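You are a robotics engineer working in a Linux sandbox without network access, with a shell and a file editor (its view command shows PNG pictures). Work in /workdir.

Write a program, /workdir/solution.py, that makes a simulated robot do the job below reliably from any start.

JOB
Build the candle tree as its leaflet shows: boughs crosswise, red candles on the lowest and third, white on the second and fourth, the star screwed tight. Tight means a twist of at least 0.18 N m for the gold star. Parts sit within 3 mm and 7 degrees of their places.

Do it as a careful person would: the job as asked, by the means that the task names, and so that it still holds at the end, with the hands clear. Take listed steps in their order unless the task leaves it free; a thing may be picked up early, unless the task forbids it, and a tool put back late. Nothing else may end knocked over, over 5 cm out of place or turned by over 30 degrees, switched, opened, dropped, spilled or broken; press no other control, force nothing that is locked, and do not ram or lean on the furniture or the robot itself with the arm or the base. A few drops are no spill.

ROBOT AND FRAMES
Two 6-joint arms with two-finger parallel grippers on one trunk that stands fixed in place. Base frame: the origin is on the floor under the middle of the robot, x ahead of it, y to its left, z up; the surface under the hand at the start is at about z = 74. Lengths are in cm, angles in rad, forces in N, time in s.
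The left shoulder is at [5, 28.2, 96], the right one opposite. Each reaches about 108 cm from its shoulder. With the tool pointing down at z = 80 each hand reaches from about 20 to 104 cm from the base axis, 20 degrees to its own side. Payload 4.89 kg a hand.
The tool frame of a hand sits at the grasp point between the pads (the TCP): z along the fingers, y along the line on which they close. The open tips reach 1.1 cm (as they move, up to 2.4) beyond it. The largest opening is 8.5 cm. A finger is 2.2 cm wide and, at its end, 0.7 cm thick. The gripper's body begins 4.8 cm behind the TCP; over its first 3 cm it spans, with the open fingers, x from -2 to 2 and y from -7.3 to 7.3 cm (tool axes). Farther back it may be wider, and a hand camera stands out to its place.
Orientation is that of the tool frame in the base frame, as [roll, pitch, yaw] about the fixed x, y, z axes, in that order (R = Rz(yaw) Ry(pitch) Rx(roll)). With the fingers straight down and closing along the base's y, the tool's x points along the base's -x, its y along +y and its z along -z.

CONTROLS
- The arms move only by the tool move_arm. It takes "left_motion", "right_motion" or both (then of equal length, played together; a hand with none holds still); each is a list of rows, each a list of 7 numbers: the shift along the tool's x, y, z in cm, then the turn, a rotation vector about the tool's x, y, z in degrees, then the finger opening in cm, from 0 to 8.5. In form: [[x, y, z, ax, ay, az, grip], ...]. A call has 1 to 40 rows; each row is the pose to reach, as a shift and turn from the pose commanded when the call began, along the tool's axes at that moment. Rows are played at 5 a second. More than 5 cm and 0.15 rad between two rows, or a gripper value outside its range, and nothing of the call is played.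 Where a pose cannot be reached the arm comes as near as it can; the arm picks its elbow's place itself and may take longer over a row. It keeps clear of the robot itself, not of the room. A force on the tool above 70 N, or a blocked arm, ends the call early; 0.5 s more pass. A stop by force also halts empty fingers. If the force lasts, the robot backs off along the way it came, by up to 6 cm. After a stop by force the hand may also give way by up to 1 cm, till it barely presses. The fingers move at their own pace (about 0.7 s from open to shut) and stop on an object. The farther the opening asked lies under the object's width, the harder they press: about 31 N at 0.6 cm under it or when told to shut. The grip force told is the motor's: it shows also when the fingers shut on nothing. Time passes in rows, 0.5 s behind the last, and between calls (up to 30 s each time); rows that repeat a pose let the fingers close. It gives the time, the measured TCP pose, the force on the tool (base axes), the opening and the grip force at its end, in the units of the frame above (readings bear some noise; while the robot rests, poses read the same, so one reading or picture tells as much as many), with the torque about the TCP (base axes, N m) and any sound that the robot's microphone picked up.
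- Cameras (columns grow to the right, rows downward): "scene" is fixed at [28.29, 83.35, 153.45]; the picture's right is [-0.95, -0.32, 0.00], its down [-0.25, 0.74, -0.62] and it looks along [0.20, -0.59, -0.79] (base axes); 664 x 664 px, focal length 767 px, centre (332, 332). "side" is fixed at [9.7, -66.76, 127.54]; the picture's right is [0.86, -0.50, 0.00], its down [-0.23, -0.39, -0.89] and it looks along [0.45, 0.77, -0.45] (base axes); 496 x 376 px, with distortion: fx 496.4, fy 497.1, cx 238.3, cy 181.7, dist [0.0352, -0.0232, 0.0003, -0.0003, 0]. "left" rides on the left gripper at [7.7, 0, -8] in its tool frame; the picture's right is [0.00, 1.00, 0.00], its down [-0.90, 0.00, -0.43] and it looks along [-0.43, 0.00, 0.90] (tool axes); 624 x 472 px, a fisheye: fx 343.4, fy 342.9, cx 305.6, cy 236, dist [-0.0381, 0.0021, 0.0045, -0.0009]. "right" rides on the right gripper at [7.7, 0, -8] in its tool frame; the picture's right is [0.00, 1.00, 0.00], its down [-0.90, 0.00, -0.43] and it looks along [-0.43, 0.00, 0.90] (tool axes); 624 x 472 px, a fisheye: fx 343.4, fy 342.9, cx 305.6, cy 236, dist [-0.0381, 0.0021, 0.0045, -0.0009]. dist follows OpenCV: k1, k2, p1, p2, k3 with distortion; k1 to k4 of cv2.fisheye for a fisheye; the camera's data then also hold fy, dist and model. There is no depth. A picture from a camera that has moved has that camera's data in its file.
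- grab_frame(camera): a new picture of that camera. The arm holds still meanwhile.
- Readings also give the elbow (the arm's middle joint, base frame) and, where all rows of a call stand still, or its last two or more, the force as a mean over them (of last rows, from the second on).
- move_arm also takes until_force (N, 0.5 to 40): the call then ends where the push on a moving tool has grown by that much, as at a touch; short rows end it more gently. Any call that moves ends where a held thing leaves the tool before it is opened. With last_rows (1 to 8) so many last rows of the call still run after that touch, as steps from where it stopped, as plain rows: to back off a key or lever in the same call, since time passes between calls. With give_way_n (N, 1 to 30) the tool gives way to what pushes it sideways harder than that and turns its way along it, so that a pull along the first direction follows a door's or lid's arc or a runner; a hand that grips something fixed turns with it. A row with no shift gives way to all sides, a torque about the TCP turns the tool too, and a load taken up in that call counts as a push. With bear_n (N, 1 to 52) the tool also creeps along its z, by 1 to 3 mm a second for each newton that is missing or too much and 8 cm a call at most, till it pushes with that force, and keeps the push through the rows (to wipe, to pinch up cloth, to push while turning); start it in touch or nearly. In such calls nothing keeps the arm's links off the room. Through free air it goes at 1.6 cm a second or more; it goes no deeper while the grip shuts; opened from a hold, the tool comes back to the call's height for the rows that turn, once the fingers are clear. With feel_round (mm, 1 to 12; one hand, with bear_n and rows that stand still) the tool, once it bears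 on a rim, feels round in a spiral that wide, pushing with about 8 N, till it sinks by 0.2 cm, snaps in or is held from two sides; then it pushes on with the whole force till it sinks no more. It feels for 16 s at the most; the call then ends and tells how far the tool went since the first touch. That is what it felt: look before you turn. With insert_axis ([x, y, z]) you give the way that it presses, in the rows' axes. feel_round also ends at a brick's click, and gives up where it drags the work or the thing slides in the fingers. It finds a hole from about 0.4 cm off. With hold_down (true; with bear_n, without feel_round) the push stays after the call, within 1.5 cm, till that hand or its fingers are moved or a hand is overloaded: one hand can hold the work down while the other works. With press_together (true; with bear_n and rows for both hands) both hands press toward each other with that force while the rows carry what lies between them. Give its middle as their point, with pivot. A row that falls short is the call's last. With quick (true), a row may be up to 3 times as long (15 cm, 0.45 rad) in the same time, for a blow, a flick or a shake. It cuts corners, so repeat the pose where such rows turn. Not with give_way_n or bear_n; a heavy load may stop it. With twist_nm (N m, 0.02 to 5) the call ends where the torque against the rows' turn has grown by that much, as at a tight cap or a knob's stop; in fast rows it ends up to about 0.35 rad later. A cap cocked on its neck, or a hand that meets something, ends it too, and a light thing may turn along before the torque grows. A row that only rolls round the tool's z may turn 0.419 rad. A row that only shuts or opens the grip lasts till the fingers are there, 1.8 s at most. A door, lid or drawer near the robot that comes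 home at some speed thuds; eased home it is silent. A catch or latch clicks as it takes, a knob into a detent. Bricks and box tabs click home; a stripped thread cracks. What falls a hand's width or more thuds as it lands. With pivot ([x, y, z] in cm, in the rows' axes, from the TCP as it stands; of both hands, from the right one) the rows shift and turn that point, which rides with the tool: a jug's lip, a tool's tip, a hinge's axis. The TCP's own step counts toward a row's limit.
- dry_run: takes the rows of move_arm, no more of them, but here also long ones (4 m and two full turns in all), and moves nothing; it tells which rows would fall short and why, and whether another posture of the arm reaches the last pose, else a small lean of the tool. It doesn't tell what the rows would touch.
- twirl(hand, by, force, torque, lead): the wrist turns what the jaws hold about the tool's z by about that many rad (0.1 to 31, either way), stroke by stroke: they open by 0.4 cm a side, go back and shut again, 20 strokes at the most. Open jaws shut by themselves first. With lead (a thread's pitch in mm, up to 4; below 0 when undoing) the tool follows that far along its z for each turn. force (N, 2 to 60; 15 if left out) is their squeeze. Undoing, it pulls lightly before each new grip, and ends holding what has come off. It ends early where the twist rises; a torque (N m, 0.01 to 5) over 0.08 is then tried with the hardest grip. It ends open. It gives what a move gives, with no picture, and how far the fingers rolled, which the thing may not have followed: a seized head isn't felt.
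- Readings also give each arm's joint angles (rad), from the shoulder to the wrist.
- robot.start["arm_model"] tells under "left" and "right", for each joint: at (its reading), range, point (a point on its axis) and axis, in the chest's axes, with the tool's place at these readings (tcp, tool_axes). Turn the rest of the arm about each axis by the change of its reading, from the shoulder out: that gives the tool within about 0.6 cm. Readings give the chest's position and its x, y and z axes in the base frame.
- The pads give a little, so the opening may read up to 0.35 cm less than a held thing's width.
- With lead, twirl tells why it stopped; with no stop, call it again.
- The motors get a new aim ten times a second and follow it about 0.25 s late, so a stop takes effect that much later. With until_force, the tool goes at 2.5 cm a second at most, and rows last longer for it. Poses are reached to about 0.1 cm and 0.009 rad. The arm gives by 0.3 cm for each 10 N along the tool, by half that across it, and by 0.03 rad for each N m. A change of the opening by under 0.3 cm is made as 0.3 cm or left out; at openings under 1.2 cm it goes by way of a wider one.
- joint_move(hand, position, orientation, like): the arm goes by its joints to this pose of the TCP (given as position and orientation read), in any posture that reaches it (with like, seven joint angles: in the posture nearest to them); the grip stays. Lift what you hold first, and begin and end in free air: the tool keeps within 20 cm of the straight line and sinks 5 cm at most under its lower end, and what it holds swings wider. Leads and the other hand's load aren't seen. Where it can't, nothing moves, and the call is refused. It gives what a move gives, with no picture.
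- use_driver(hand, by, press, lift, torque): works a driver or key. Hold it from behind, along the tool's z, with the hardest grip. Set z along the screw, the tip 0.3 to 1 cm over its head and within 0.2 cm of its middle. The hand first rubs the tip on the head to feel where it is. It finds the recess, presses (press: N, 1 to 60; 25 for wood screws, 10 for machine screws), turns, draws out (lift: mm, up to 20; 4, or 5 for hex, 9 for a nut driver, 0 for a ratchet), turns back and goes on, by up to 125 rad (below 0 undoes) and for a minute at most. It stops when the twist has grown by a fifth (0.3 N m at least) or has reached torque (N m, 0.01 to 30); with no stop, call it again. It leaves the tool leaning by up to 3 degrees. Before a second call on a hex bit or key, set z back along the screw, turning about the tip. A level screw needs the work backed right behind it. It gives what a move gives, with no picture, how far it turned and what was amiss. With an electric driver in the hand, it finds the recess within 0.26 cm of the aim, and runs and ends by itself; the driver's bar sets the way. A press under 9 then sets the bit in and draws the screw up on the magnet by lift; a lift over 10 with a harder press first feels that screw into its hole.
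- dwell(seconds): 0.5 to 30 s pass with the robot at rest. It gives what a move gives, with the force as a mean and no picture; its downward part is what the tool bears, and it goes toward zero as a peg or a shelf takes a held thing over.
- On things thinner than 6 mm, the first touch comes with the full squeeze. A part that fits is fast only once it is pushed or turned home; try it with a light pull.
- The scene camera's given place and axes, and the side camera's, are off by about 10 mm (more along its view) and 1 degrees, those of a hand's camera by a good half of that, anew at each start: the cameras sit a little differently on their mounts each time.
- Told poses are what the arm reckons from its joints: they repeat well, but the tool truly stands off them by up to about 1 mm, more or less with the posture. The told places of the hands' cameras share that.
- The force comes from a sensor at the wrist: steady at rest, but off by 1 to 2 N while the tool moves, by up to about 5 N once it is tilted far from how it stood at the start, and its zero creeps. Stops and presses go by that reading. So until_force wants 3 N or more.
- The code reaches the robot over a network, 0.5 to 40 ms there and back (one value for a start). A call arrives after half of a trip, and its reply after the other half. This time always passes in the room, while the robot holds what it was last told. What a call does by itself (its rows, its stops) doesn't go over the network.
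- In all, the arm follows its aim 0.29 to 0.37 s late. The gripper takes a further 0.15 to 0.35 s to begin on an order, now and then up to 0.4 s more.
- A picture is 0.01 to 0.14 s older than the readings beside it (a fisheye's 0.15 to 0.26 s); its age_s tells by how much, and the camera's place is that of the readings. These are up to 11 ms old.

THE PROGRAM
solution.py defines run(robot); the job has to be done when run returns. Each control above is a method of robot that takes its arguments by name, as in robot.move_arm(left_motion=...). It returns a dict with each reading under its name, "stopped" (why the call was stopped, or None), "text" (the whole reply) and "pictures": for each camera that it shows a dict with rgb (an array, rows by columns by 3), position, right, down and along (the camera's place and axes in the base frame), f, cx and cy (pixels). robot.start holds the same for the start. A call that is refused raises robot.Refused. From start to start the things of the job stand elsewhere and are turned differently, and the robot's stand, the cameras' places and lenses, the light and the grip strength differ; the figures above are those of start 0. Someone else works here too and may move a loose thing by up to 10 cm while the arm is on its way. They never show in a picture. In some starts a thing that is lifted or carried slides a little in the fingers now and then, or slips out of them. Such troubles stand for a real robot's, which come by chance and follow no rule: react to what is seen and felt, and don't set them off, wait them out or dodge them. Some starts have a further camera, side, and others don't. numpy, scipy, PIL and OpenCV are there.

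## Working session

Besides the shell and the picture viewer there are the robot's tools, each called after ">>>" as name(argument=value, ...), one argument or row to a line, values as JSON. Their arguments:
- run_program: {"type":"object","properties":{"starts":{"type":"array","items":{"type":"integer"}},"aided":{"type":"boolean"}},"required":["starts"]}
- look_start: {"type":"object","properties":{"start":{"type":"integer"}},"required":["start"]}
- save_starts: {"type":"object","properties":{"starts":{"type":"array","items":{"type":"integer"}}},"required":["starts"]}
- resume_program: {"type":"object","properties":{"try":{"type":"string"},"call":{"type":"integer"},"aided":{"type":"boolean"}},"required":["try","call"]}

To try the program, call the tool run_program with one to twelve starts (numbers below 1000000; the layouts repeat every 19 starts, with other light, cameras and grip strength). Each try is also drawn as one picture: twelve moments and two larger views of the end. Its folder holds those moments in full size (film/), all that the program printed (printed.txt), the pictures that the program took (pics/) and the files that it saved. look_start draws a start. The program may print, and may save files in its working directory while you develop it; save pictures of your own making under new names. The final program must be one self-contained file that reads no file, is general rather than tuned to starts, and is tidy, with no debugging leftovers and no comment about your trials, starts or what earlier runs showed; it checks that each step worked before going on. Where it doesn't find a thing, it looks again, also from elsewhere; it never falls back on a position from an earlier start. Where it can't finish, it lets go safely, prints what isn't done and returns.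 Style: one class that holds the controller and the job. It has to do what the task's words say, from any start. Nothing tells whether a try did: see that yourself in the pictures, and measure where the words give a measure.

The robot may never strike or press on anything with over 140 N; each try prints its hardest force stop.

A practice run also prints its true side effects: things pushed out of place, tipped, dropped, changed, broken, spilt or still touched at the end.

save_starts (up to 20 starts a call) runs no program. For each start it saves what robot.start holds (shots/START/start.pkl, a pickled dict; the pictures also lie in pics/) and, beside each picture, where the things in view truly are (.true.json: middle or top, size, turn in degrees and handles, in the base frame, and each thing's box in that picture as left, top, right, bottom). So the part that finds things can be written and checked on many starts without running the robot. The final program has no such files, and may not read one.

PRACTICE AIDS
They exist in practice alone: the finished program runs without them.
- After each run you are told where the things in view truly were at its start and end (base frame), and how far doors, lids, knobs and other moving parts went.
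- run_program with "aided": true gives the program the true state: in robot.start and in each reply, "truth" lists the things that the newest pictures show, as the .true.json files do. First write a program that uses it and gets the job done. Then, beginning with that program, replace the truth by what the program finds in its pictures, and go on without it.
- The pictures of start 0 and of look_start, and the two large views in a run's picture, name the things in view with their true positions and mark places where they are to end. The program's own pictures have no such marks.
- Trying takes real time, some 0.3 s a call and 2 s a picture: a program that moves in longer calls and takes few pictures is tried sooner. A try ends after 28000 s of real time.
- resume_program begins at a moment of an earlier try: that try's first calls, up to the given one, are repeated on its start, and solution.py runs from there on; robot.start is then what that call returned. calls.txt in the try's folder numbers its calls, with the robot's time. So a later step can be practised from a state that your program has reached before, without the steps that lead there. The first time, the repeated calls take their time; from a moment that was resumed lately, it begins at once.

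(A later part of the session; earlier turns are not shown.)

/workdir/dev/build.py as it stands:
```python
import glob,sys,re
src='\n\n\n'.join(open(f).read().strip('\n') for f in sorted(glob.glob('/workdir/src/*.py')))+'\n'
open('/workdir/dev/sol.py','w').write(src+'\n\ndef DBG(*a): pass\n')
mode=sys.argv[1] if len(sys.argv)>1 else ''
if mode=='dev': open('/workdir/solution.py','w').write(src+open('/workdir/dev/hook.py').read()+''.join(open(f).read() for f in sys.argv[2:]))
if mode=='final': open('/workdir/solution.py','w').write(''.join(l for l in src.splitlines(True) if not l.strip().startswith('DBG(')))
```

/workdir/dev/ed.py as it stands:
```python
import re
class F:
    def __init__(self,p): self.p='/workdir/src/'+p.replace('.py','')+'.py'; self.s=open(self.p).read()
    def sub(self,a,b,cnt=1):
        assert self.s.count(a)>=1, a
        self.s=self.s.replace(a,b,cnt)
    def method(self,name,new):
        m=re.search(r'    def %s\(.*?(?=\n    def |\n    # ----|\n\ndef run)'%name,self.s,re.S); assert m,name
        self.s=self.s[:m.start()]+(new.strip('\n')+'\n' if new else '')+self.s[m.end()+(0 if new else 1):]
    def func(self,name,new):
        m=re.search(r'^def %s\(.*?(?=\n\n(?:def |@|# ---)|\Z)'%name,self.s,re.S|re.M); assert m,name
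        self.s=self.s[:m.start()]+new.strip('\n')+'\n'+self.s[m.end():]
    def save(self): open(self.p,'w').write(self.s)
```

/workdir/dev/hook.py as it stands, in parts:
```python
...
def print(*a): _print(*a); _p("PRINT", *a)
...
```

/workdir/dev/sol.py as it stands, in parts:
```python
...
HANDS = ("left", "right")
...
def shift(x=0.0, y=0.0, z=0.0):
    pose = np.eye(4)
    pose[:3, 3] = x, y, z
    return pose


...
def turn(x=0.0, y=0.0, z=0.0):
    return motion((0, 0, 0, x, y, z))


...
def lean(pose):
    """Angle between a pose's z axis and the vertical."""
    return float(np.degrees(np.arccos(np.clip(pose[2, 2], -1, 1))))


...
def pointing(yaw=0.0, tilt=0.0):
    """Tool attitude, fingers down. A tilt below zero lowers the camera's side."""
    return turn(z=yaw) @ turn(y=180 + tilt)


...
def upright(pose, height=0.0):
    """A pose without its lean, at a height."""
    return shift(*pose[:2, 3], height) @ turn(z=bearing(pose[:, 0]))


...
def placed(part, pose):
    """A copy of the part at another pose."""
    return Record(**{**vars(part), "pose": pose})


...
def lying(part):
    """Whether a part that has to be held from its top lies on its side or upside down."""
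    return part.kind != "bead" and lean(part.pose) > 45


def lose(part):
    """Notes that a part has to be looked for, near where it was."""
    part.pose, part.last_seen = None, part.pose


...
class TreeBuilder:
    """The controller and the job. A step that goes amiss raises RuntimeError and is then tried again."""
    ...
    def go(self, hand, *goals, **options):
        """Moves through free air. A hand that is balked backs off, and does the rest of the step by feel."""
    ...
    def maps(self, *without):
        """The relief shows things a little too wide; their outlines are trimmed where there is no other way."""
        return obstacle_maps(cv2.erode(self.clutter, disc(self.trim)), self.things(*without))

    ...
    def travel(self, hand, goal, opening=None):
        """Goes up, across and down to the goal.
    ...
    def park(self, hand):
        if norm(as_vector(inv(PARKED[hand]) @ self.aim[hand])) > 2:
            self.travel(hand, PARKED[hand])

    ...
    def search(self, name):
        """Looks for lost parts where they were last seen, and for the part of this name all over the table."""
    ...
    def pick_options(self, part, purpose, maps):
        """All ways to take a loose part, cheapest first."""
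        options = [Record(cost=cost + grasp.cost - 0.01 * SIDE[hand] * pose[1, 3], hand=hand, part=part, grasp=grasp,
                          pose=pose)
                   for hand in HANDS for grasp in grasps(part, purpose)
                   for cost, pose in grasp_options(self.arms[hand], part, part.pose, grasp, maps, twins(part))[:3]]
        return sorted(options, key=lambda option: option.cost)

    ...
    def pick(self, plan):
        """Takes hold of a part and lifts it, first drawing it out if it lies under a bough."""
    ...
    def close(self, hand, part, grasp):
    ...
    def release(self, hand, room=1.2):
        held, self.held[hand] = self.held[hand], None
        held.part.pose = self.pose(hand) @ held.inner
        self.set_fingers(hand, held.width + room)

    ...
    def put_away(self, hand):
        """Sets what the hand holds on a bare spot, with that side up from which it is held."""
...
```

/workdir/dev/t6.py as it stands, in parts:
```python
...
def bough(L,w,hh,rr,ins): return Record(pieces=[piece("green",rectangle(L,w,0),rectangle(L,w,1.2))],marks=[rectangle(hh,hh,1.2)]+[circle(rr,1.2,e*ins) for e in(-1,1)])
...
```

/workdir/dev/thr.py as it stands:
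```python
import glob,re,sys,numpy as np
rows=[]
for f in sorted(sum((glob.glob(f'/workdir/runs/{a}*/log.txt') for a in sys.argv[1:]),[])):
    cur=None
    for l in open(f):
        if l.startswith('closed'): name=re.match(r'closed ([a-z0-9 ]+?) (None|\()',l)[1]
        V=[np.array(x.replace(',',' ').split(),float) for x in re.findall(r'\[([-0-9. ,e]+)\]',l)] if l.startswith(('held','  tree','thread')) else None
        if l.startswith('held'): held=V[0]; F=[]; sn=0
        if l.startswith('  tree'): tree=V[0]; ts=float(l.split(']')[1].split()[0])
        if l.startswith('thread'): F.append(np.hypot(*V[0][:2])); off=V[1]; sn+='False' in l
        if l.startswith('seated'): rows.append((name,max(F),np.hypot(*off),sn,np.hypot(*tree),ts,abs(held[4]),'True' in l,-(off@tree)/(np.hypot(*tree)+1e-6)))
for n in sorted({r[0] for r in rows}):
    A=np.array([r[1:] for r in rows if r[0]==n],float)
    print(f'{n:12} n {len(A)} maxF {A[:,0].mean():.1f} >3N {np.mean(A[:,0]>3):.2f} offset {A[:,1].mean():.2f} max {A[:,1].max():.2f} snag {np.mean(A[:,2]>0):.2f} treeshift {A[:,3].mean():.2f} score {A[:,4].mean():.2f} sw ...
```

```bash
cd /workdir && grep -B5 "slipped" runs/044_start46/log.txt | cut -c1-190; grep -h "slipped" runs/0{23,27,36,43}_*/printed.txt | sort | uniq -c; grep -c "slipped" runs/0{23,27,36,43}_*/printed.txt | grep -v ":0"; python dev/thr.py 044; grep "  tree\|^held" runs/044_start46/log.txt | cut -c1-80 | head -50
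```

```text
    mv r t404 c113 [37.97 -4.35  2.62] e [-0.02  0.01  0.03 -0.21 -0.06 -0.34] F [0.3, 0.1, 2.7] w 4.61 
    mv r t405 c114 [37.97 -4.35  2.62] e [-0.02 -0.    0.04 -0.17  0.34 -0.1 ] F [0.4, 0.8, 2.1] w 3.01 
closed 26 cm bough None [0.4 0.8 2.1] 29.90
    mv r t408 c115 [37.97 -4.35  5.92] e [ 0.03 -0.    0.03 -0.09  0.22 -0.18] F [0.6, 0.0, 1.6] w 0.00 stopped in row 8 (right hand): the held 
    mv r t410 c116 [37.97 -4.36  5.92] e [ 0.02 -0.    0.02 -0.15  0.17 -0.05] F [0.7, 0.0, 1.8] w 4.25 
PRINT Trying again: the 26 cm bough slipped out of the fingers.
--
    mv l t693 c279 [50.83 57.34  2.9 ] e [ 0.1   0.   -0.05  0.09  0.09 -0.2 ] F [-0.3, 0.6, 0.4] w 4.64 
    mv l t695 c280 [50.83 57.34  2.9 ] e [ 0.1   0.01 -0.05  0.26  0.09 -0.1 ] F [-0.8, 0.0, 0.4] w 3.01 
closed 22 cm bough None [-0.8  0.   0.4] 29.60
    mv l t696 c281 [50.83 57.34  6.2 ] e [ 0.6   0.03  0.9   0.26  0.2  -0.1 ] F [-0.2, 0.5, -0.1] w 0.00 stopped in row 6 (left hand): the held t
    mv l t698 c282 [50.88 57.33  5.19] e [ 0.04  0.02  0.05  0.08  0.15 -0.07] F [-0.2, 0.4, -0.5] w 4.16 
PRINT Trying again: the 22 cm bough slipped out of the fingers.
--
    mv l t969 c448 [70.27 52.82  2.9 ] e [-0.01 -0.03 -0.02 -0.1   0.09 -0.11] F [-0.5, -0.1, 1.6] w 4.61 
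    mv l t970 c449 [70.27 52.82  2.9 ] e [-0.01 -0.03 -0.02 -0.1   0.09 -0.11] F [-0.5, 0.3, 1.5] w 3.01 
closed 18 cm bough None [-0.5  0.3  1.5] 29.50
    mv l t972 c450 [70.27 52.82  6.2 ] e [ 0.05 -0.04  0.03 -0.1   0.09 -0.11] F [-0.5, 0.4, 1.0] w 0.00 stopped in row 8 (left hand): the held t
    mv l t974 c451 [70.27 52.81  6.19] e [ 0.02 -0.03  0.02 -0.07  0.07 -0.08] F [-0.3, 0.4, 0.7] w 4.25 
PRINT Trying again: the 18 cm bough slipped out of the fingers.
      1 Trying again: the 10 cm bough slipped out of the fingers.
      1 Trying again: the 14 cm bough slipped out of the fingers.
      4 Trying again: the 18 cm bough slipped out of the fingers.
      1 Trying again: the 22 cm bough slipped out of the fingers.
      1 Trying again: the 26 cm bough slipped out of the fingers.
      1 Trying again: the bead slipped out of the fingers.
runs/023_start33/printed.txt:3
runs/027_start23/printed.txt:2
runs/027_start28/printed.txt:1
runs/036_start52/printed.txt:1
runs/043_start45/printed.txt:1
runs/043_start46/printed.txt:1
10 cm bough  n 1 maxF 1.0 >3N 0.00 offset 0.00 max 0.00 snag 0.00 treeshift 0.04 score 0.83 swivel 0.1 fails 0 undo 0.000
14 cm bough  n 1 maxF 0.4 >3N 0.00 offset 0.00 max 0.00 snag 0.00 treeshift 0.09 score 0.87 swivel 0.2 fails 0 undo 0.000
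18 cm bough  n 1 maxF 0.8 >3N 0.00 offset 0.00 max 0.00 snag 0.00 treeshift 0.05 score 0.84 swivel 0.1 fails 0 undo 0.000
22 cm bough  n 1 maxF 3.1 >3N 1.00 offset 0.08 max 0.08 snag 0.00 treeshift 0.13 score 0.85 swivel 1.7 fails 0 undo -0.023
26 cm bough  n 1 maxF 0.8 >3N 0.00 offset 0.00 max 0.00 snag 0.00 treeshift 0.09 score 0.91 swivel 3.1 fails 0 undo 0.000
bead         n 5 maxF 0.7 >3N 0.00 offset 0.00 max 0.00 snag 0.00 treeshift 0.10 score 0.84 swivel 0.1 fails 0 undo 0.000
  tree [0.01 0.02] 0.98 true None
held [-0.    0.05  0.21 -0.01  0.65 -0.01] 0.86 true None
held [-0.06 -0.07 -0.1  -0.01  3.07  0.01] 0.89 true None
  tree [ 0.07 -0.05] 0.91 true None
held [0.   0.04 0.06 0.02 0.06 0.  ] 0.82 true None
  tree [-0.11  0.07] 0.85 true None
  tree [0.05 0.07] 0.87 true None
held [ 0.01  0.03  0.15  0.01 -0.12 -0.  ] 0.94 true None
  tree [-0.   -0.05] 0.86 true None
held [ 0.04  0.05  0.13  0.04 -0.48 -0.  ] 0.87 true None
held [ 0.01  0.08 -0.04 -0.    1.7  -0.24] 0.95 true None
  tree [ 0.03 -0.13] 0.85 true None
held [ 0.01  0.04  0.13  0.01 -0.24  0.  ] 0.85 true None
  tree [-0.07  0.11] 0.86 true None
  tree [ 0.12 -0.04] 0.89 true None
held [-0.01  0.06  0.02  0.06  0.18  0.  ] 0.83 true None
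  tree [-0.02  0.01] 0.90 true None
held [-0.01  0.04  0.05  0.03  0.15 -0.  ] 0.93 true None
held [-0.03  0.09  0.13  0.   -0.15 -0.18] 0.91 true None
  tree [-0.05  0.02] 0.84 true None
held [ 0.    0.04  0.08  0.   -0.04  0.  ] 0.89 true None
  tree [-0.06  0.03] 0.82 true None
  tree [ 0.07 -0.05] 0.90 true None
held [-0.03  0.02  0.04  0.02  0.45  0.  ] 0.71 true None
  tree [0.01 0.03] 0.86 true None
held [ 0.03  0.03  0.09  0.01 -0.34  0.  ] 0.92 true None
held [-0.01  0.07  0.13  0.03 -0.18 -0.33] 0.94 true None
  tree [-0.08 -0.03] 0.87 true None
held [ 0.    0.05  0.11  0.02 -0.03  0.  ] 0.85 true None
  tree [ 0.07 -0.05] 0.86 true None
  tree [0.01 0.13] 0.86 true None
held [-0.    0.05  0.15  0.03  0.08  0.  ] 0.79 true None
  tree [-0.   -0.05] 0.89 true None
held [ 0.    0.04  0.12  0.02 -0.01  0.  ] 0.79 true None
held [-0.    0.08  0.07  0.05  0.05 -0.17] 0.83 true None
  tree [-0.03 -0.02] 0.83 true None
held [ 0.01  0.06  0.01 -0.01  0.31  0.  ] 0.95 true None
  tree [-0.02  0.06] 0.83 true None
held [-0.01  0.05  0.08  0.    0.63 -0.  ] 0.92 true None
  tree [ 0.03 -0.12] 0.90 true None
held [-0.06 -0.01 -0.09 -0.    0.05 -0.  ] 0.65 true None
  tree [-0.  0.] 0.89 true None
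  tree [-0.03  0.09] 0.83 true None
  tree [0.02 0.01] 0.73 true None
```

```bash
cd /workdir && cat > dev/slides.py <<'EOF'
import glob,re,sys,numpy as np
for d in sorted(sum([glob.glob(f'/workdir/runs/{n}_*') for n in sys.argv[1:]],[])):
    out=[];name=None;n=0;since=0
    try: L=open(d+'/log.txt').read().split('\n')
    except: continue
    for l in L:
        if l.startswith('closed'): name=l.split(' None')[0].split('(')[0][7:]; n+=1; since=0
        if l.startswith('    mv'): since+=1
        if l.startswith('held'):
            v=np.array(re.search(r'\[(.*?)\]',l).group(1).split(),float)
            if v[2]<-0.15 or np.linalg.norm(v[:3])>0.35: out.append(f'#{n} {name} {v[0]:.1f},{v[2]:.2f},{np.linalg.norm(v[3:]):.0f}deg')
        if 'slipped' in l: out.append(f'#{n} SLIP {name} mv{since-1}')
    if out: print(d[-11:],'; '.join(out))
EOF
python dev/slides.py 023 027 036 043 044
```

```text
023_start33 #5 SLIP 22 cm bough mv1; #11 SLIP 18 cm bough mv1; #12 SLIP 18 cm bough mv1
023_start37 #22 star 0.0,-0.58,2deg
036_start49 #7 22 cm bough -0.1,-0.22,3deg; #22 star -0.0,-0.16,2deg
036_start53 #6 red candle 0.0,-0.20,1deg
043_start44 #23 star 0.0,-0.24,0deg
043_start45 #2 26 cm bough -0.0,-0.33,4deg; #15 SLIP 14 cm bough mv2
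043_start46 #2 SLIP 26 cm bough mv2
043_start47 #7 white candle -0.1,-0.16,1deg
043_start50 #3 26 cm bough 0.1,-0.30,0deg; #25 bead -0.3,-0.32,11deg
043_start54 #12 18 cm bough -0.1,-0.16,4deg; #21 bead 0.0,0.56,0deg
044_start46 #2 SLIP 26 cm bough mv1; #8 SLIP 22 cm bough mv1; #13 SLIP 18 cm bough mv1
```

```bash
cd /workdir && cat > dev/e.py <<'EOF'
from ed import F
f=F('5_plan')
f.func('bough_holds','''
def bough_holds(bough, purpose):
    """Costs and poses of a tool that takes a bough by its sides, as deep as the table allows."""
    def tool(back, tilt, roll=0, yaw=0):
        height = 2.33 * np.cos(np.radians(tilt)) + 1.1 * np.sin(np.radians(abs(tilt))) + abs(roll) / 50
        return shift(-back, 0, 0.6) @ turn(x=roll) @ shift(z=height - 0.35) @ pointing(yaw, -tilt)

    if purpose == "pass":
        return [(0, tool(0.5 if lying(bough) else 4, -45, yaw=180))]
    holds, rolls = [(0.3, 0, 0), (0.1, 2.6, 30), (0.4, 1.5, 36), (1.0, 4.4, 21), (2.5, 6.2, 10)], (0,)
    if purpose == "shift":
        holds = [(abs(back) / 5 + abs(tilt) / 100, back, tilt)
                 for back in (0, -3.5, 3.5, -7, 7) for tilt in (0, -25, 25)]
        rolls = (0, -10, 10)
    return [(cost + abs(roll) / 10, tool(back, tilt, roll))
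            for cost, back, tilt in holds for roll in rolls if abs(back) < bough.length / 2]
''')
f.save()
EOF
cd dev && python e.py && cd .. && cat > dev/x_edge.py <<'EOF'

def _tamper(self):
    part = self.boughs[1]
    for h in HANDS: self.aim[h] = self.pose(h)
    plans = [p for p in self.pick_options(part, "shift", self.maps(part)) if p.hand == "left" and abs(abs(p.grasp.tool[0, 3]) - 7) < 0.1 and lean(p.grasp.tool) > 179]
    plan = plans[0]; self.park("right"); self.pick(plan)
    grip = inv(self.held["left"].inner)
    pose = shift(50, 4, 20) @ turn(z=180) @ turn(x=45)
    if (pose @ grip)[0, 0] > 0:
        self.held["left"].inner = self.held["left"].inner @ turn(z=180); grip = inv(self.held["left"].inner)
    pose = shift(0, -14, 8) @ pose
    self.travel("left", pose @ grip)
    g2 = inv(part.rests[2]) @ shift(-np.sign(grip[0, 3]) * 4, 0, 4.0) @ pointing(180)
    self.travel("right", pose @ g2 @ shift(z=-8), opening=4)
    self.go("right", pose @ g2, step=0.5, until_force=6)
    self.close("right", placed(part, pose), Record(tool=g2, width=1.2, opening=4)); self.held["right"].part = part
    self.release("left"); part.pose = None
    self.go("left", self.aim["left"] @ shift(z=-10), step=1.5); self.park("left")
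    self.put_away("right")
    lose(part)
_c = TreeBuilder.confirm
def _c2(self, part, views):
    r = _c(self, part, views)
    if r: raise KeyboardError
TreeBuilder.confirm = _c2
EOF
ls runs/044_start46/*.pkl | head -30; python dev/resume.py runs/044_start46/snap4_*.pkl dev/x_edge.py; head -3 runs/044_start46/calls.txt
```

```text
runs/044_start46/dbg.pkl
runs/044_start46/snap10_522.pkl
runs/044_start46/snap11_549.pkl
runs/044_start46/snap12_576.pkl
runs/044_start46/snap13_605.pkl
runs/044_start46/snap14_635.pkl
runs/044_start46/snap15_662.pkl
runs/044_start46/snap16_689.pkl
runs/044_start46/snap17_719.pkl
runs/044_start46/snap18_747.pkl
runs/044_start46/snap19_784.pkl
runs/044_start46/snap1_183.pkl
runs/044_start46/snap2_215.pkl
runs/044_start46/snap3_242.pkl
runs/044_start46/snap4_269.pkl
runs/044_start46/snap5_333.pkl
runs/044_start46/snap6_364.pkl
runs/044_start46/snap7_391.pkl
runs/044_start46/snap8_418.pkl
runs/044_start46/snap9_492.pkl
1 1.5 s move_arm
2 3.5 s move_arm
3 6.6 s move_arm
```

>>> resume_program(
  try="044_start46",
  call=389,
)

```text
start 46: the program ran to its end; ended at 894 s after 119 calls; force stops 0; side effects: none; picture: runs/045_start46/film.png
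truly, at the start (base frame, cm): red tree stand middle [52.6, 24.0, 85.5], turned -152.0 degrees; longest green bough middle [45.6, 44.0, 74.6], turned 1.0 degrees; red candle middle [49.2, -4.1, 77.3], turned 106.0 degrees; red candle middle [54.7, -7.2, 77.3], turned 106.0 degrees; wooden bead middle [40.0, 15.8, 75.2], turned 144.0 degrees; long green bough middle [48.2, 57.3, 74.6], turned 3.0 degrees; white candle middle [51.6, -12.7, 77.3], turned 106.0 degrees; white candle middle [57.2, -15.8, 77.3], turned 106.0 degrees; wooden bead middle [56.9, 5.6, 75.2], turned -178.0 degrees; middle green bough middle [37.7, 37.0, 74.6], turned 6.0 degrees; red candle middle [52.9, -17.1, 77.3], turned 106.0 degrees; red candle middle [53.5, -2.8, 77.3], turned 106.0 degrees; wooden bead middle [32.5, -22.1, 75.2], turned 153.0 degrees; short green bough middle [45.8, 50.2, 74.6], turned -11.0 degrees; white candle middle [50.4, -8.4, 77.3], turned 106.0 degrees; white candle middle [56.0, -11.5, 77.3], turned 106.0 degrees
truly, at the end (base frame, cm): red tree stand middle [52.6, 24.0, 85.5], turned -152.0 degrees; longest green bough middle [52.6, 23.9, 77.8], turned 117.0 degrees; red candle middle [49.2, -4.1, 77.3], turned 106.0 degrees; red candle middle [54.7, -7.2, 77.3], turned 106.0 degrees; wooden bead middle [52.6, 23.9, 79.6], turned 127.0 degrees; long green bough middle [52.6, 24.0, 81.5], turned 27.0 degrees; white candle middle [51.6, -12.7, 77.3], turned 106.0 degrees; white candle middle [57.2, -15.8, 77.3], turned 106.0 degrees; wooden bead middle [56.9, 5.6, 75.2], turned -178.0 degrees; middle green bough middle [64.9, 52.1, 74.6], turned 6.0 degrees; red candle middle [52.9, -17.1, 77.3], turned 106.0 degrees; red candle middle [47.4, 34.1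, 80.2], turned 163.0 degrees; wooden bead middle [32.5, -22.1, 75.2], turned 153.0 degrees; short green bough middle [45.8, 50.2, 74.6], turned -11.0 degrees; white candle middle [50.4, -8.4, 77.3], turned 106.0 degrees; white candle middle [56.0, -11.5, 77.3], turned 106.0 degrees
Traceback (most recent call last):
  File "solution.py", line 1989, in run
    try: _run(_Counted(robot))
         ~~~~^^^^^^^^^^^^^^^^^
  File "solution.py", line 1916, in run
    TreeBuilder(robot).run()
    ~~~~~~~~~~~~~~~~~~~~~~^^
  File "solution.py", line 1903, in run
    self.build()
    ~~~~~~~~~~^^
  File "solution.py", line 1887, in build
    self.persist(self.add, bough.name, self.stand, bough_seat(level))
    ~~~~~~~~~~~~^^^^^^^^^^^^^^^^^^^^^^^^^^^^^^^^^^^^^^^^^^^^^^^^^^^^^
  File "solution.py", line 1858, in persist
    result = step(*details)
  File "solution.py", line 2015, in <lambda>
    TreeBuilder.add = lambda self, *a: _L.done.pop(0) if _L.done else _add(self, *a)
                                                                      ~~~~^^^^^^^^^^
  File "solution.py", line 1823, in add
    return hand and self.mount_part(hand, host, seat)
                    ~~~~~~~~~~~~~~~^^^^^^^^^^^^^^^^^^
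  File "solution.py", line 1839, in mount_part
    return self.confirm(part, [] if part.kind == "star" else [self.look(hand)]) and part
           ~~~~~~~~~~~~^^^^^^^^^^^^^^^^^^^^^^^^^^^^^^^^^^^^^^^^^^^^^^^^^^^^^^^^
  File "solution.py", line 2039, in _c2
    if r: raise KeyboardError
                ^^^^^^^^^^^^^
NameError: name 'KeyboardError' is not defined
```

```bash
cd /workdir && grep -v "^    \(fit\|look\| \)" runs/045_start46/log.txt | cut -c1-170 | head -110
```

```text
    mv r t671 c1 [ 37. -51.  38.] e [ 0.04 -0.06  0.01 -0.21 -0.    0.26] F [0.2, 0.3, 0.0] w 2.48 
    mv l t673 c2 [47.52 34.1  28.1 ] e [ 0.08 -0.   -0.02 -0.07 -0.17  0.  ] F [0.0, 0.3, 0.3] w 2.56 
    mv l t676 c3 [61.33 57.91 12.58] e [-0.   -0.02 -0.16 -0.26 -0.23  0.14] F [-0.2, 0.2, 1.6] w 4.64 
locate 22 cm bough 0.99 1.00 0.99
    mv l t678 c6 [55.31 57.71 12.58] e [ 0.01 -0.04 -0.02 -0.03 -0.06 -0.14] F [-0.1, -0.1, 0.8] w 4.64 
    mv l t681 c7 [55.31 57.71  6.58] e [-0.04 -0.03  0.04 -0.02  0.11 -0.14] F [0.0, 0.4, 0.7] w 4.64 
locate 22 cm bough 0.92 1.00 0.95
    mv l t685 c10 [55.37 57.7   2.58] e [-0.04  0.02  0.01 -0.02  0.12 -0.05] F [-0.3, 0.1, 1.0] w 4.64 
    mv l t687 c11 [55.37 57.7   2.58] e [-0.04  0.03  0.01 -0.02  0.   -0.05] F [0.0, -0.3, 1.7] w 3.01 
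closed 22 cm bough None [ 0.  -0.3  1.7] 29.20
    mv l t689 c12 [55.37 57.7   5.88] e [-0.01  0.01 -0.   -0.02  0.   -0.05] F [-0.1, -0.1, 0.0] w 3.01 
    mv l t697 c13 [57.04 -8.18 29.82] e [-0.04  0.06  0.03 -0.1  -0.15 -0.15] F [-0.2, 1.8, 0.2] w 3.01 
    mv r t700 c14 [ 46.   -17.    35.85] e [ 0.04 -0.14  0.05  0.39  0.06 -0.23] F [2.4, -0.1, -2.4] w 4.00 
    mv r t704 c15 [ 46.   -11.34  30.19] e [ 0.06 -0.03  0.09 -0.01  0.27 -0.02] F [2.4, -0.5, -2.4] w 4.00 
    mv r t706 c16 [ 45.98 -11.31  30.15] e [ 0.03 -0.07  0.02  0.22  0.28 -0.1 ] F [1.3, -2.3, -2.8] w 1.21 
closed 22 cm bough None [ 1.3 -2.3 -2.8] 29.60
    mv l t707 c17 [57.05 -8.17 29.8 ] e [-0.05  0.03  0.02 -0.08  0.34  0.02] F [0.4, 1.8, 0.5] w 4.19 
    mv l t709 c18 [57.05 -1.11 36.88] e [-0.03  0.01  0.07  0.04  0.14 -0.02] F [0.5, 1.3, 0.3] w 4.19 
    mv l t714 c19 [37. 63. 38.] e [ 0.   -0.02  0.04  0.21 -0.11  0.02] F [0.1, 0.2, 0.1] w 4.19 
    mv r t717 c20 [ 41.14 -20.14   7.93] e [-0.01 -0.05 -0.05  0.09 -0.   -0.09] F [0.1, 0.0, 0.2] w 1.21 
    mv r t720 c21 [ 41.13 -20.15   4.53] e [-0.    0.03  0.06  0.07 -0.   -0.07] F [0.9, -0.4, 0.3] w 1.21 
    mv r t722 c22 [ 41.13 -20.15   3.73] e [-0.01  0.05 -0.33  0.07 -0.   -0.07] F [0.9, -0.3, 0.6] w 1.21 stopped in row 7 (right hand): the force
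    mv r t723 c23 [ 41.14 -20.14   4.01] e [-0.01  0.04 -0.05  0.05 -0.   -0.05] F [0.9, -0.2, 0.7] w 2.39 
    mv r t725 c24 [ 41.14 -20.14   8.01] e [ 0.04 -0.01 -0.07 -0.07  0.   -0.05] F [0.5, 0.4, -0.6] w 2.39 
    mv r t728 c25 [ 48.13 -23.41  32.74] e [ 0.03 -0.06 -0.06 -0.    0.1   0.2 ] F [0.7, 0.0, -0.6] w 0.00 
    mv r t731 c28 [ 56.43 -23.41  31.82] e [ 0.02  0.01  0.06 -0.12 -0.16  0.09] F [1.1, -0.1, -0.7] w 0.00 
    mv r t733 c31 [ 52.3  -14.75  32.24] e [ 0.04  0.04  0.01  0.07 -0.09  0.09] F [1.3, -0.8, -0.5] w 0.00 
    mv r t736 c34 [ 43.91 -14.75  33.31] e [-0.01 -0.06 -0.02  0.19 -0.    0.2 ] F [0.6, -0.7, -0.2] w 0.00 
    mv r t739 c37 [ 39.65 -23.41  33.95] e [ 0.03 -0.02 -0.03  0.03 -0.1   0.09] F [1.1, 0.1, 0.2] w 0.00 
    mv r t741 c40 [ 43.91 -32.07  33.31] e [ 0.01 -0.01 -0.01 -0.1   0.23  0.09] F [0.4, 0.2, 0.0] w 0.00 
    mv r t744 c43 [ 52.3  -32.07  32.24] e [-0.01  0.06  0.02 -0.06  0.03  0.09] F [0.6, -0.2, -0.9] w 0.00 
    cand 22 cm bough 0 [ 44. -23.] (0.19, 0.34)
    cand 22 cm bough 0 [ 22. -54.] (0.31, 0.17)
    cand 22 cm bough 0 [ 23. -15.] (0.31, 0.19)
    cand 22 cm bough 0 [ 22.   -41.25] (0.27, 0.18)
    cand 22 cm bough 180 [ 44. -23.] (0.16, 0.53)
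    cand 22 cm bough 180 [ 22. -54.] (0.34, 0.1)
    cand 22 cm bough 180 [ 23. -15.] (0.33, 0.14)
    cand 22 cm bough 180 [ 22.   -41.25] (0.24, 0.2)
    cand 22 cm bough 90 [ 44.25 -23.  ] (0.96, 0.94)
    cand 22 cm bough 90 [ 53.25 -32.  ] (0.47, 0.49)
    cand 22 cm bough 90 [ 35.25 -14.  ] (0.37, 0.5)
    cand 22 cm bough 90 [ 21. -52.] (0.18, 0.27)
    cand 22 cm bough 90 [ 24. -54.] (0.51, 0.73)
stock [] cpu 11
plan 22 cm bough 0 None
    mv r t756 c46 [ 37. -51.  38.] e [-0.04  0.02  0.02  0.02  0.11 -0.21] F [1.1, 0.2, 0.2] w 0.00 
tip 22 cm bough left 0.25
    mv l t763 c48 [ 42.14 -24.97  10.6 ] e [ 0.07 -0.09  0.05  0.21 -0.   -0.03] F [-0.3, 0.6, 0.5] w 0.00 
locate 22 cm bough 0.98 1.00 0.98
    mv l t767 c51 [ 42.14 -24.97   4.6 ] e [ 0.04  0.04  0.02  0.21 -0.   -0.03] F [-0.4, 0.3, 0.9] w 0.00 
    mv l t770 c52 [ 44.54 -22.57   4.6 ] e [ 0.    0.01 -0.01  0.21 -0.   -0.03] F [-0.6, 0.4, 0.5] w 0.00 
    mv l t772 c53 [ 44.54 -22.57   8.6 ] e [ 0.02  0.01  0.01  0.21 -0.   -0.03] F [-0.5, 0.8, 0.2] w 0.00 
    mv l t778 c54 [37. 63. 38.] e [ 0.04 -0.03 -0.07 -0.21 -0.17  0.32] F [-0.5, 0.4, 0.7] w 0.00 
    mv r t780 c55 [ 48.3  -22.26  32.86] e [ 0.02  0.03 -0.03  0.23 -0.07  0.2 ] F [0.5, -0.8, -0.2] w 0.00 
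    mv r t783 c58 [ 56.61 -22.26  31.9 ] e [-0.    0.    0.05 -0.24 -0.16  0.09] F [0.4, -0.3, -0.5] w 0.00 
    mv r t786 c61 [ 52.48 -13.6   32.34] e [ 0.    0.01 -0.05  0.07  0.15 -0.2 ] F [0.7, -0.5, -0.4] w 0.00 
    mv r t788 c64 [ 44.07 -13.6   33.44] e [-0.04 -0.03  0.02 -0.08 -0.05 -0.21] F [1.0, 0.1, -0.4] w 0.00 
    mv r t791 c67 [ 39.79 -22.26  34.09] e [ 0.02 -0.02  0.01  0.03 -0.04 -0.21] F [0.6, 0.4, 0.2] w 0.00 
    mv r t794 c70 [ 44.07 -30.92  33.44] e [ 0.01 -0.02 -0.   -0.19 -0.23 -0.21] F [0.1, 0.3, -0.2] w 0.00 
    mv r t796 c73 [ 52.48 -30.92  32.34] e [-0.02 -0.04  0.04  0.21  0.03  0.2 ] F [0.4, -0.6, 0.1] w 0.00 
    cand 22 cm bough 0 [ 45.25 -22.  ] (0.79, 0.28)
    cand 22 cm bough 0 [ 22. -54.] (0.34, 0.2)
    cand 22 cm bough 0 [ 36.25 -13.  ] (0.38, 0.15)
    cand 22 cm bough 0 [ 54.25 -31.  ] (0.38, 0.12)
    cand 22 cm bough 0 [ 22.75 -41.25] (0.3, 0.16)
    cand 22 cm bough 180 [ 45.25 -22.  ] (0.99, 1.0)
    cand 22 cm bough 180 [ 22. -54.] (0.39, 0.13)
    cand 22 cm bough 180 [ 36.25 -13.  ] (0.47, 0.49)
    cand 22 cm bough 180 [ 54.25 -31.  ] (0.48, 0.34)
    cand 22 cm bough 180 [ 22.75 -41.25] (0.34, 0.11)
stock [] cpu 21
plan 22 cm bough 0 None
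    mv r t813 c77 [ 40.57 -17.27  12.65] e [ 0.02 -0.03 -0.   -0.03  0.06 -0.08] F [0.4, 1.2, 2.9] w 4.61 
locate 22 cm bough 0.99 0.99 0.99
    mv r t816 c80 [ 44.65 -21.5   12.68] e [ 0.01 -0.02  0.01  0.12 -0.02  0.08] F [0.2, 0.5, 3.3] w 4.61 
    mv r t818 c81 [ 44.65 -21.5    6.68] e [ 0.04  0.03 -0.02  0.12  0.09  0.08] F [0.7, 0.2, 3.4] w 4.61 
locate 22 cm bough 0.97 0.98 0.95
    mv r t822 c84 [ 44.62 -21.48   2.68] e [-0.02  0.01 -0.04  0.13  0.06  0.03] F [0.4, 0.7, 3.4] w 4.61 
    mv r t824 c85 [ 44.62 -21.48   2.68] e [-0.02 -0.   -0.05  0.13  0.06  0.03] F [-0.1, 0.8, 3.5] w 3.01 
closed 22 cm bough None [-0.1  0.8  3.5] 30.00
    mv r t826 c86 [ 44.62 -21.48   5.98] e [-0.01  0.04 -0.07  0.13  0.06  0.03] F [0.6, 0.2, 2.1] w 3.01 
    mv r t831 c87 [ 46.   -25.48  22.5 ] e [-0.03  0.   -0.05 -0.08  0.02  0.13] F [1.9, 0.3, -3.6] w 3.01 
held [ 0.01  0.06  0.18 -0.01  0.67 -0.07] 0.67 true None
    mv l t838 c90 [ 45.94 -16.03  35.08] e [-0.07  0.01 -0.01 -0.24  0.2  -0.21] F [-0.1, 2.3, 0.7] w 5.60 
pass [ 0.   -0.08 -0.07  0.02 -0.69  0.04] 0.91
    mv l t842 c93 [ 46.02 -18.74  28.45] e [ 0.06  0.11  0.02  0.32 -0.09 -0.12] F [0.2, 1.8, 0.8] w 5.60 
pass [ 0.01  0.02 -0.03  0.01 -0.09  0.05] 0.88
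    mv l t846 c96 [ 46.01 -21.25  25.97] e [-0.08  0.02 -0.    0.01  0.11  0.27] F [0.4, 1.9, 0.7] w 5.60 
    mv l t848 c97 [ 46.01 -21.27  26.  ] e [-0.02 -0.   -0.02  0.24  0.08  0.2 ] F [-2.0, 1.8, 1.0] w 3.01 
closed 22 cm bough None [-2.   1.8  1. ] 29.40
    mv r t850 c98 [ 46.   -25.48  22.51] e [-0.04 -0.04 -0.    0.02  0.07  0.18] F [2.3, 0.1, -2.4] w 4.19 
    mv r t852 c99 [ 46.   -32.55  29.59] e [-0.01  0.07 -0.01  0.02  0.07  0.18] F [2.8, 0.1, -2.9] w 4.19 
    mv r t856 c100 [ 37. -51.  38.] e [ 0.    0.01 -0.01  0.02  0.    0.02] F [0.7, 0.3, -0.1] w 4.19 
    mv l t862 c102 [46.34 27.45 28.25] e [-0.   -0.04 -0.03  0.01  0.09 -0.1 ] F [-0.4, -0.1, 0.6] w 3.01 
    mv l t865 c105 [51.88 16.81 28.25] e [-0.04  0.05  0.07 -0.1   0.09 -0.1 ] F [-0.6, 0.4, 0.5] w 3.01 
held [-0.04 -0.06 -0.   -0.02  3.54 -0.04] 0.92 true None
  tree [-0.07 -0.19] 0.74 true None
    mv l t868 c108 [48.91 21.94 26.3 ] e [ 0.04 -0.01 -0.03  0.19  0.05 -0.27] F [-0.6, -0.7, 0.7] w 3.01 
    mv l t871 c109 [48.91 21.94 23.45] e [-0.07  0.01 -0.1   0.11  0.05 -0.19] F [-2.2, -0.8, 1.2] w 3.01 
thread True 21.07 [-1.6 -0.1  0.5] [0. 0.] -0.03
    mv l t872 c110 [48.86 21.93 22.8 ] e [-0.07 -0.05 -0.01 -0.24 -0.01  0.11] F [-1.3, -0.5, 1.2] w 3.01 
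thread True 20.35 [-0.7  0.2  0.5] [-0.05 -0.  ] 0.01
    mv l t874 c111 [48.86 21.93 21.5 ] e [-0.03 -0.01 -0.04 -0.24 -0.01  0.11] F [-0.6, -0.3, 1.3] w 3.01 
thread True 19.10 [0.  0.4 0.6] [-0.05 -0.  ] 0.02
    mv l t877 c112 [48.86 21.93 16.  ] e [-0.05 -0.01 -0.03 -0.24 -0.01  0.11] F [-0.6, -0.2, 1.3] w 3.01 
thread True 13.58 [0.  0.5 0.6] [-0.05 -0.  ] 0.00
    mv l t880 c113 [48.86 21.93  9.9 ] e [-0.04 -0.03 -0.05 -0.24 -0.01  0.11] F [-0.8, -0.5, 1.4] w 3.01 
thread True 7.50 [-0.2  0.2  0.7] [-0.05 -0.  ] 0.03
    mv l t883 c114 [48.86 21.93  8.6 ] e [ 0.63 -0.08 -0.67 -0.2   0.39  0.07] F [-0.8, -0.4, 2.5] w 3.01 stopped in row 9 (left hand): the force 
```

View /workdir/runs/045_start46/film.png

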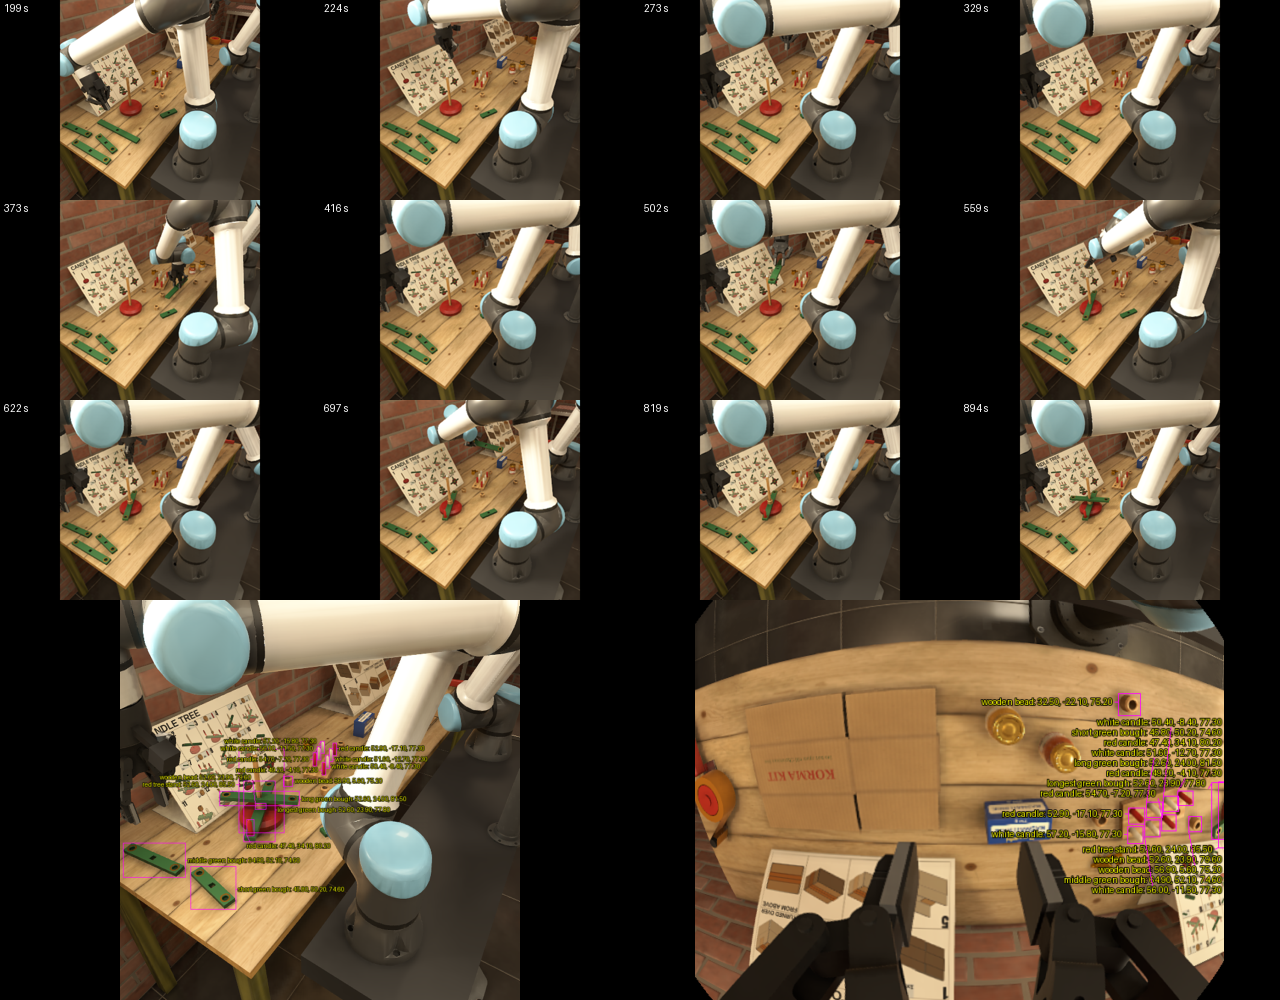

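```bash
cd /workdir && cat > dev/e.py <<'EOF'
from ed import F
f=F('6_job')
f.sub('''"""Nudges a bough that stands on its edge over onto its underside. False if there is no call or room for it."""''','''"""Nudges over a bough that stands on its edge. False if there is no need or no room for that."""''')
f.sub('''        for hand, yaw, along in itertools.product(HANDS, (0, 180), (0, -4, 4)):
            tools = [upright(part.pose @ shift(along, 0, z), 4.6) @ pointing(yaw) for z in (3.4, 0.0)]
''','''        for hand, yaw, along, side in itertools.product(HANDS, (0, 180), (0, -4, 4), (-1, 1)):
            tools = [upright(part.pose @ shift(along, 0, 0.6 + side * z), 4.6) @ pointing(yaw) for z in (2.8, -0.6)]
''')
f.save()
f=F('4_fit')
f.sub('''    yaws = ({"stand": (0, 30, 60), "tree": (0, 90)} if standing
            else {"bead": range(0, 180, 20), "candle": (0, 180), "bough": (0, 180)})''','''    yaws = {"stand": (0, 30, 60), "tree": (0, 90)} if standing else {"bead": range(0, 180, 20), "candle": (0, 180)}''')
f.save()
EOF
cd dev && python e.py && OMP_NUM_THREADS=1 timeout 570 python reg.py $(cat ALL) 2>&1 | tail -30
```

```text
011_start0 23 missing [] err 16 0.18
012_start1 23 missing [] err 16 0.12
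015_start3 23 missing [] err 16 0.12
015_start2 23 missing [] err 16 0.15
017_start4 23 missing [] err 16 0.15
016_start5 23 missing [] err 16 0.21
019_start6 23 missing [] err 16 0.24
019_start7 23 missing [] err 16 0.16
019_start8 23 missing [] err 16 0.19
016_start9 23 missing [] err 16 0.14
019_start10 23 missing [] err 16 0.2
017_start11 23 missing [] err 16 0.14
019_start12 23 missing [] err 16 0.17
019_start13 23 missing [] err 16 0.29
023_start33 23 missing [] err 0 0
017_start15 23 missing [] err 16 0.16
017_start16 23 missing [] err 16 0.18
023_start17 23 missing [] err 0 0
023_start37 23 missing [] err 0 0
```

```bash
cd /workdir/dev && OMP_NUM_THREADS=1 python sim.py "[0]" $(cat ALL) > /tmp/sim.txt 2>&1; cut -c1-330 /tmp/sim.txt
```

```text
011_start0 s0  n=19 rows 2764 cpu 32: aside star [ 53. -20.]
012_start1 s0  n=19 rows 3102 cpu 31: aside bead [38. -8.]; aside star [74. -8.]
015_start2 s0  n=19 rows 2958 cpu 29: aside 14 cm bough [65. 46.]; aside bead [38. -2.]; OUT left 18 cm bough [48. 39.  6.] ['take_hold', 'descend']; OUT left 18 cm bough [48. 39.  5.] ['take_hold', 'descend']; OUT left 18 cm bough [48. 39.  6.] ['fetch', 'pick']
015_start3 s0  n=19 rows 2781 cpu 23: aside 18 cm bough [41. 34.]
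017_start4 s0  n=19 rows 2913 cpu 35: aside 18 cm bough [50. 46.]; aside stand [54.81 20.35]
016_start5 s0  n=19 rows 2964 cpu 29: aside 10 cm bough [59. 49.]
019_start6 s0  n=19 rows 3028 cpu 32: aside 10 cm bough [29. 40.]; aside 18 cm bough [56. 49.]
019_start7 s0  n=19 rows 3008 cpu 33: aside bead [32. -5.]; aside 14 cm bough [35. 49.]
019_start8 s0  n=19 rows 2978 cpu 25: aside 18 cm bough [65. 52.]
016_start9 s0  n=19 rows 2655 cpu 24: 
019_start10 s0  n=19 rows 3183 cpu 29: aside 26 cm bough [ 71. -11.]; aside bead [56. 16.]; aside 18 cm bough [44. 52.]; aside 18 cm bough [56. 52.]
017_start11 s0  n=19 rows 2852 cpu 36: aside stand [61.56 13.39]
019_start12 s0  n=19 rows 2962 cpu 30: aside 14 cm bough [77. 43.]; aside 14 cm bough [65. 43.]
019_start13 s0  n=19 rows 2774 cpu 29: 
023_start33 s0  n=19 rows 2867 cpu 29: aside 10 cm bough [41. 46.]
017_start15 s0  n=19 rows 3074 cpu 21: aside 18 cm bough [56. 55.]
017_start16 s0  n=19 rows 3078 cpu 30: aside 18 cm bough [77. 40.]; aside bead [ 44. -11.]; aside 14 cm bough [35. -8.]
023_start17 s0  n=19 rows 2872 cpu 35: aside stand [54.67  8.11]; aside bead [35. -2.]
023_start37 s0  n=19 rows 2979 cpu 34: aside bead [ 47. -11.]; aside bead [53. 31.]; aside 14 cm bough [56. 46.]
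```

```bash
cd /workdir && python dev/build.py dev && df -h /workdir | tail -1 && free -m
```

```text
/dev/vda        252G  8.6G   73G  11% /
               total        used        free      shared  buff/cache   available
Mem:            3984         362        3362          13         507        3622
Swap:              0           0           0
```

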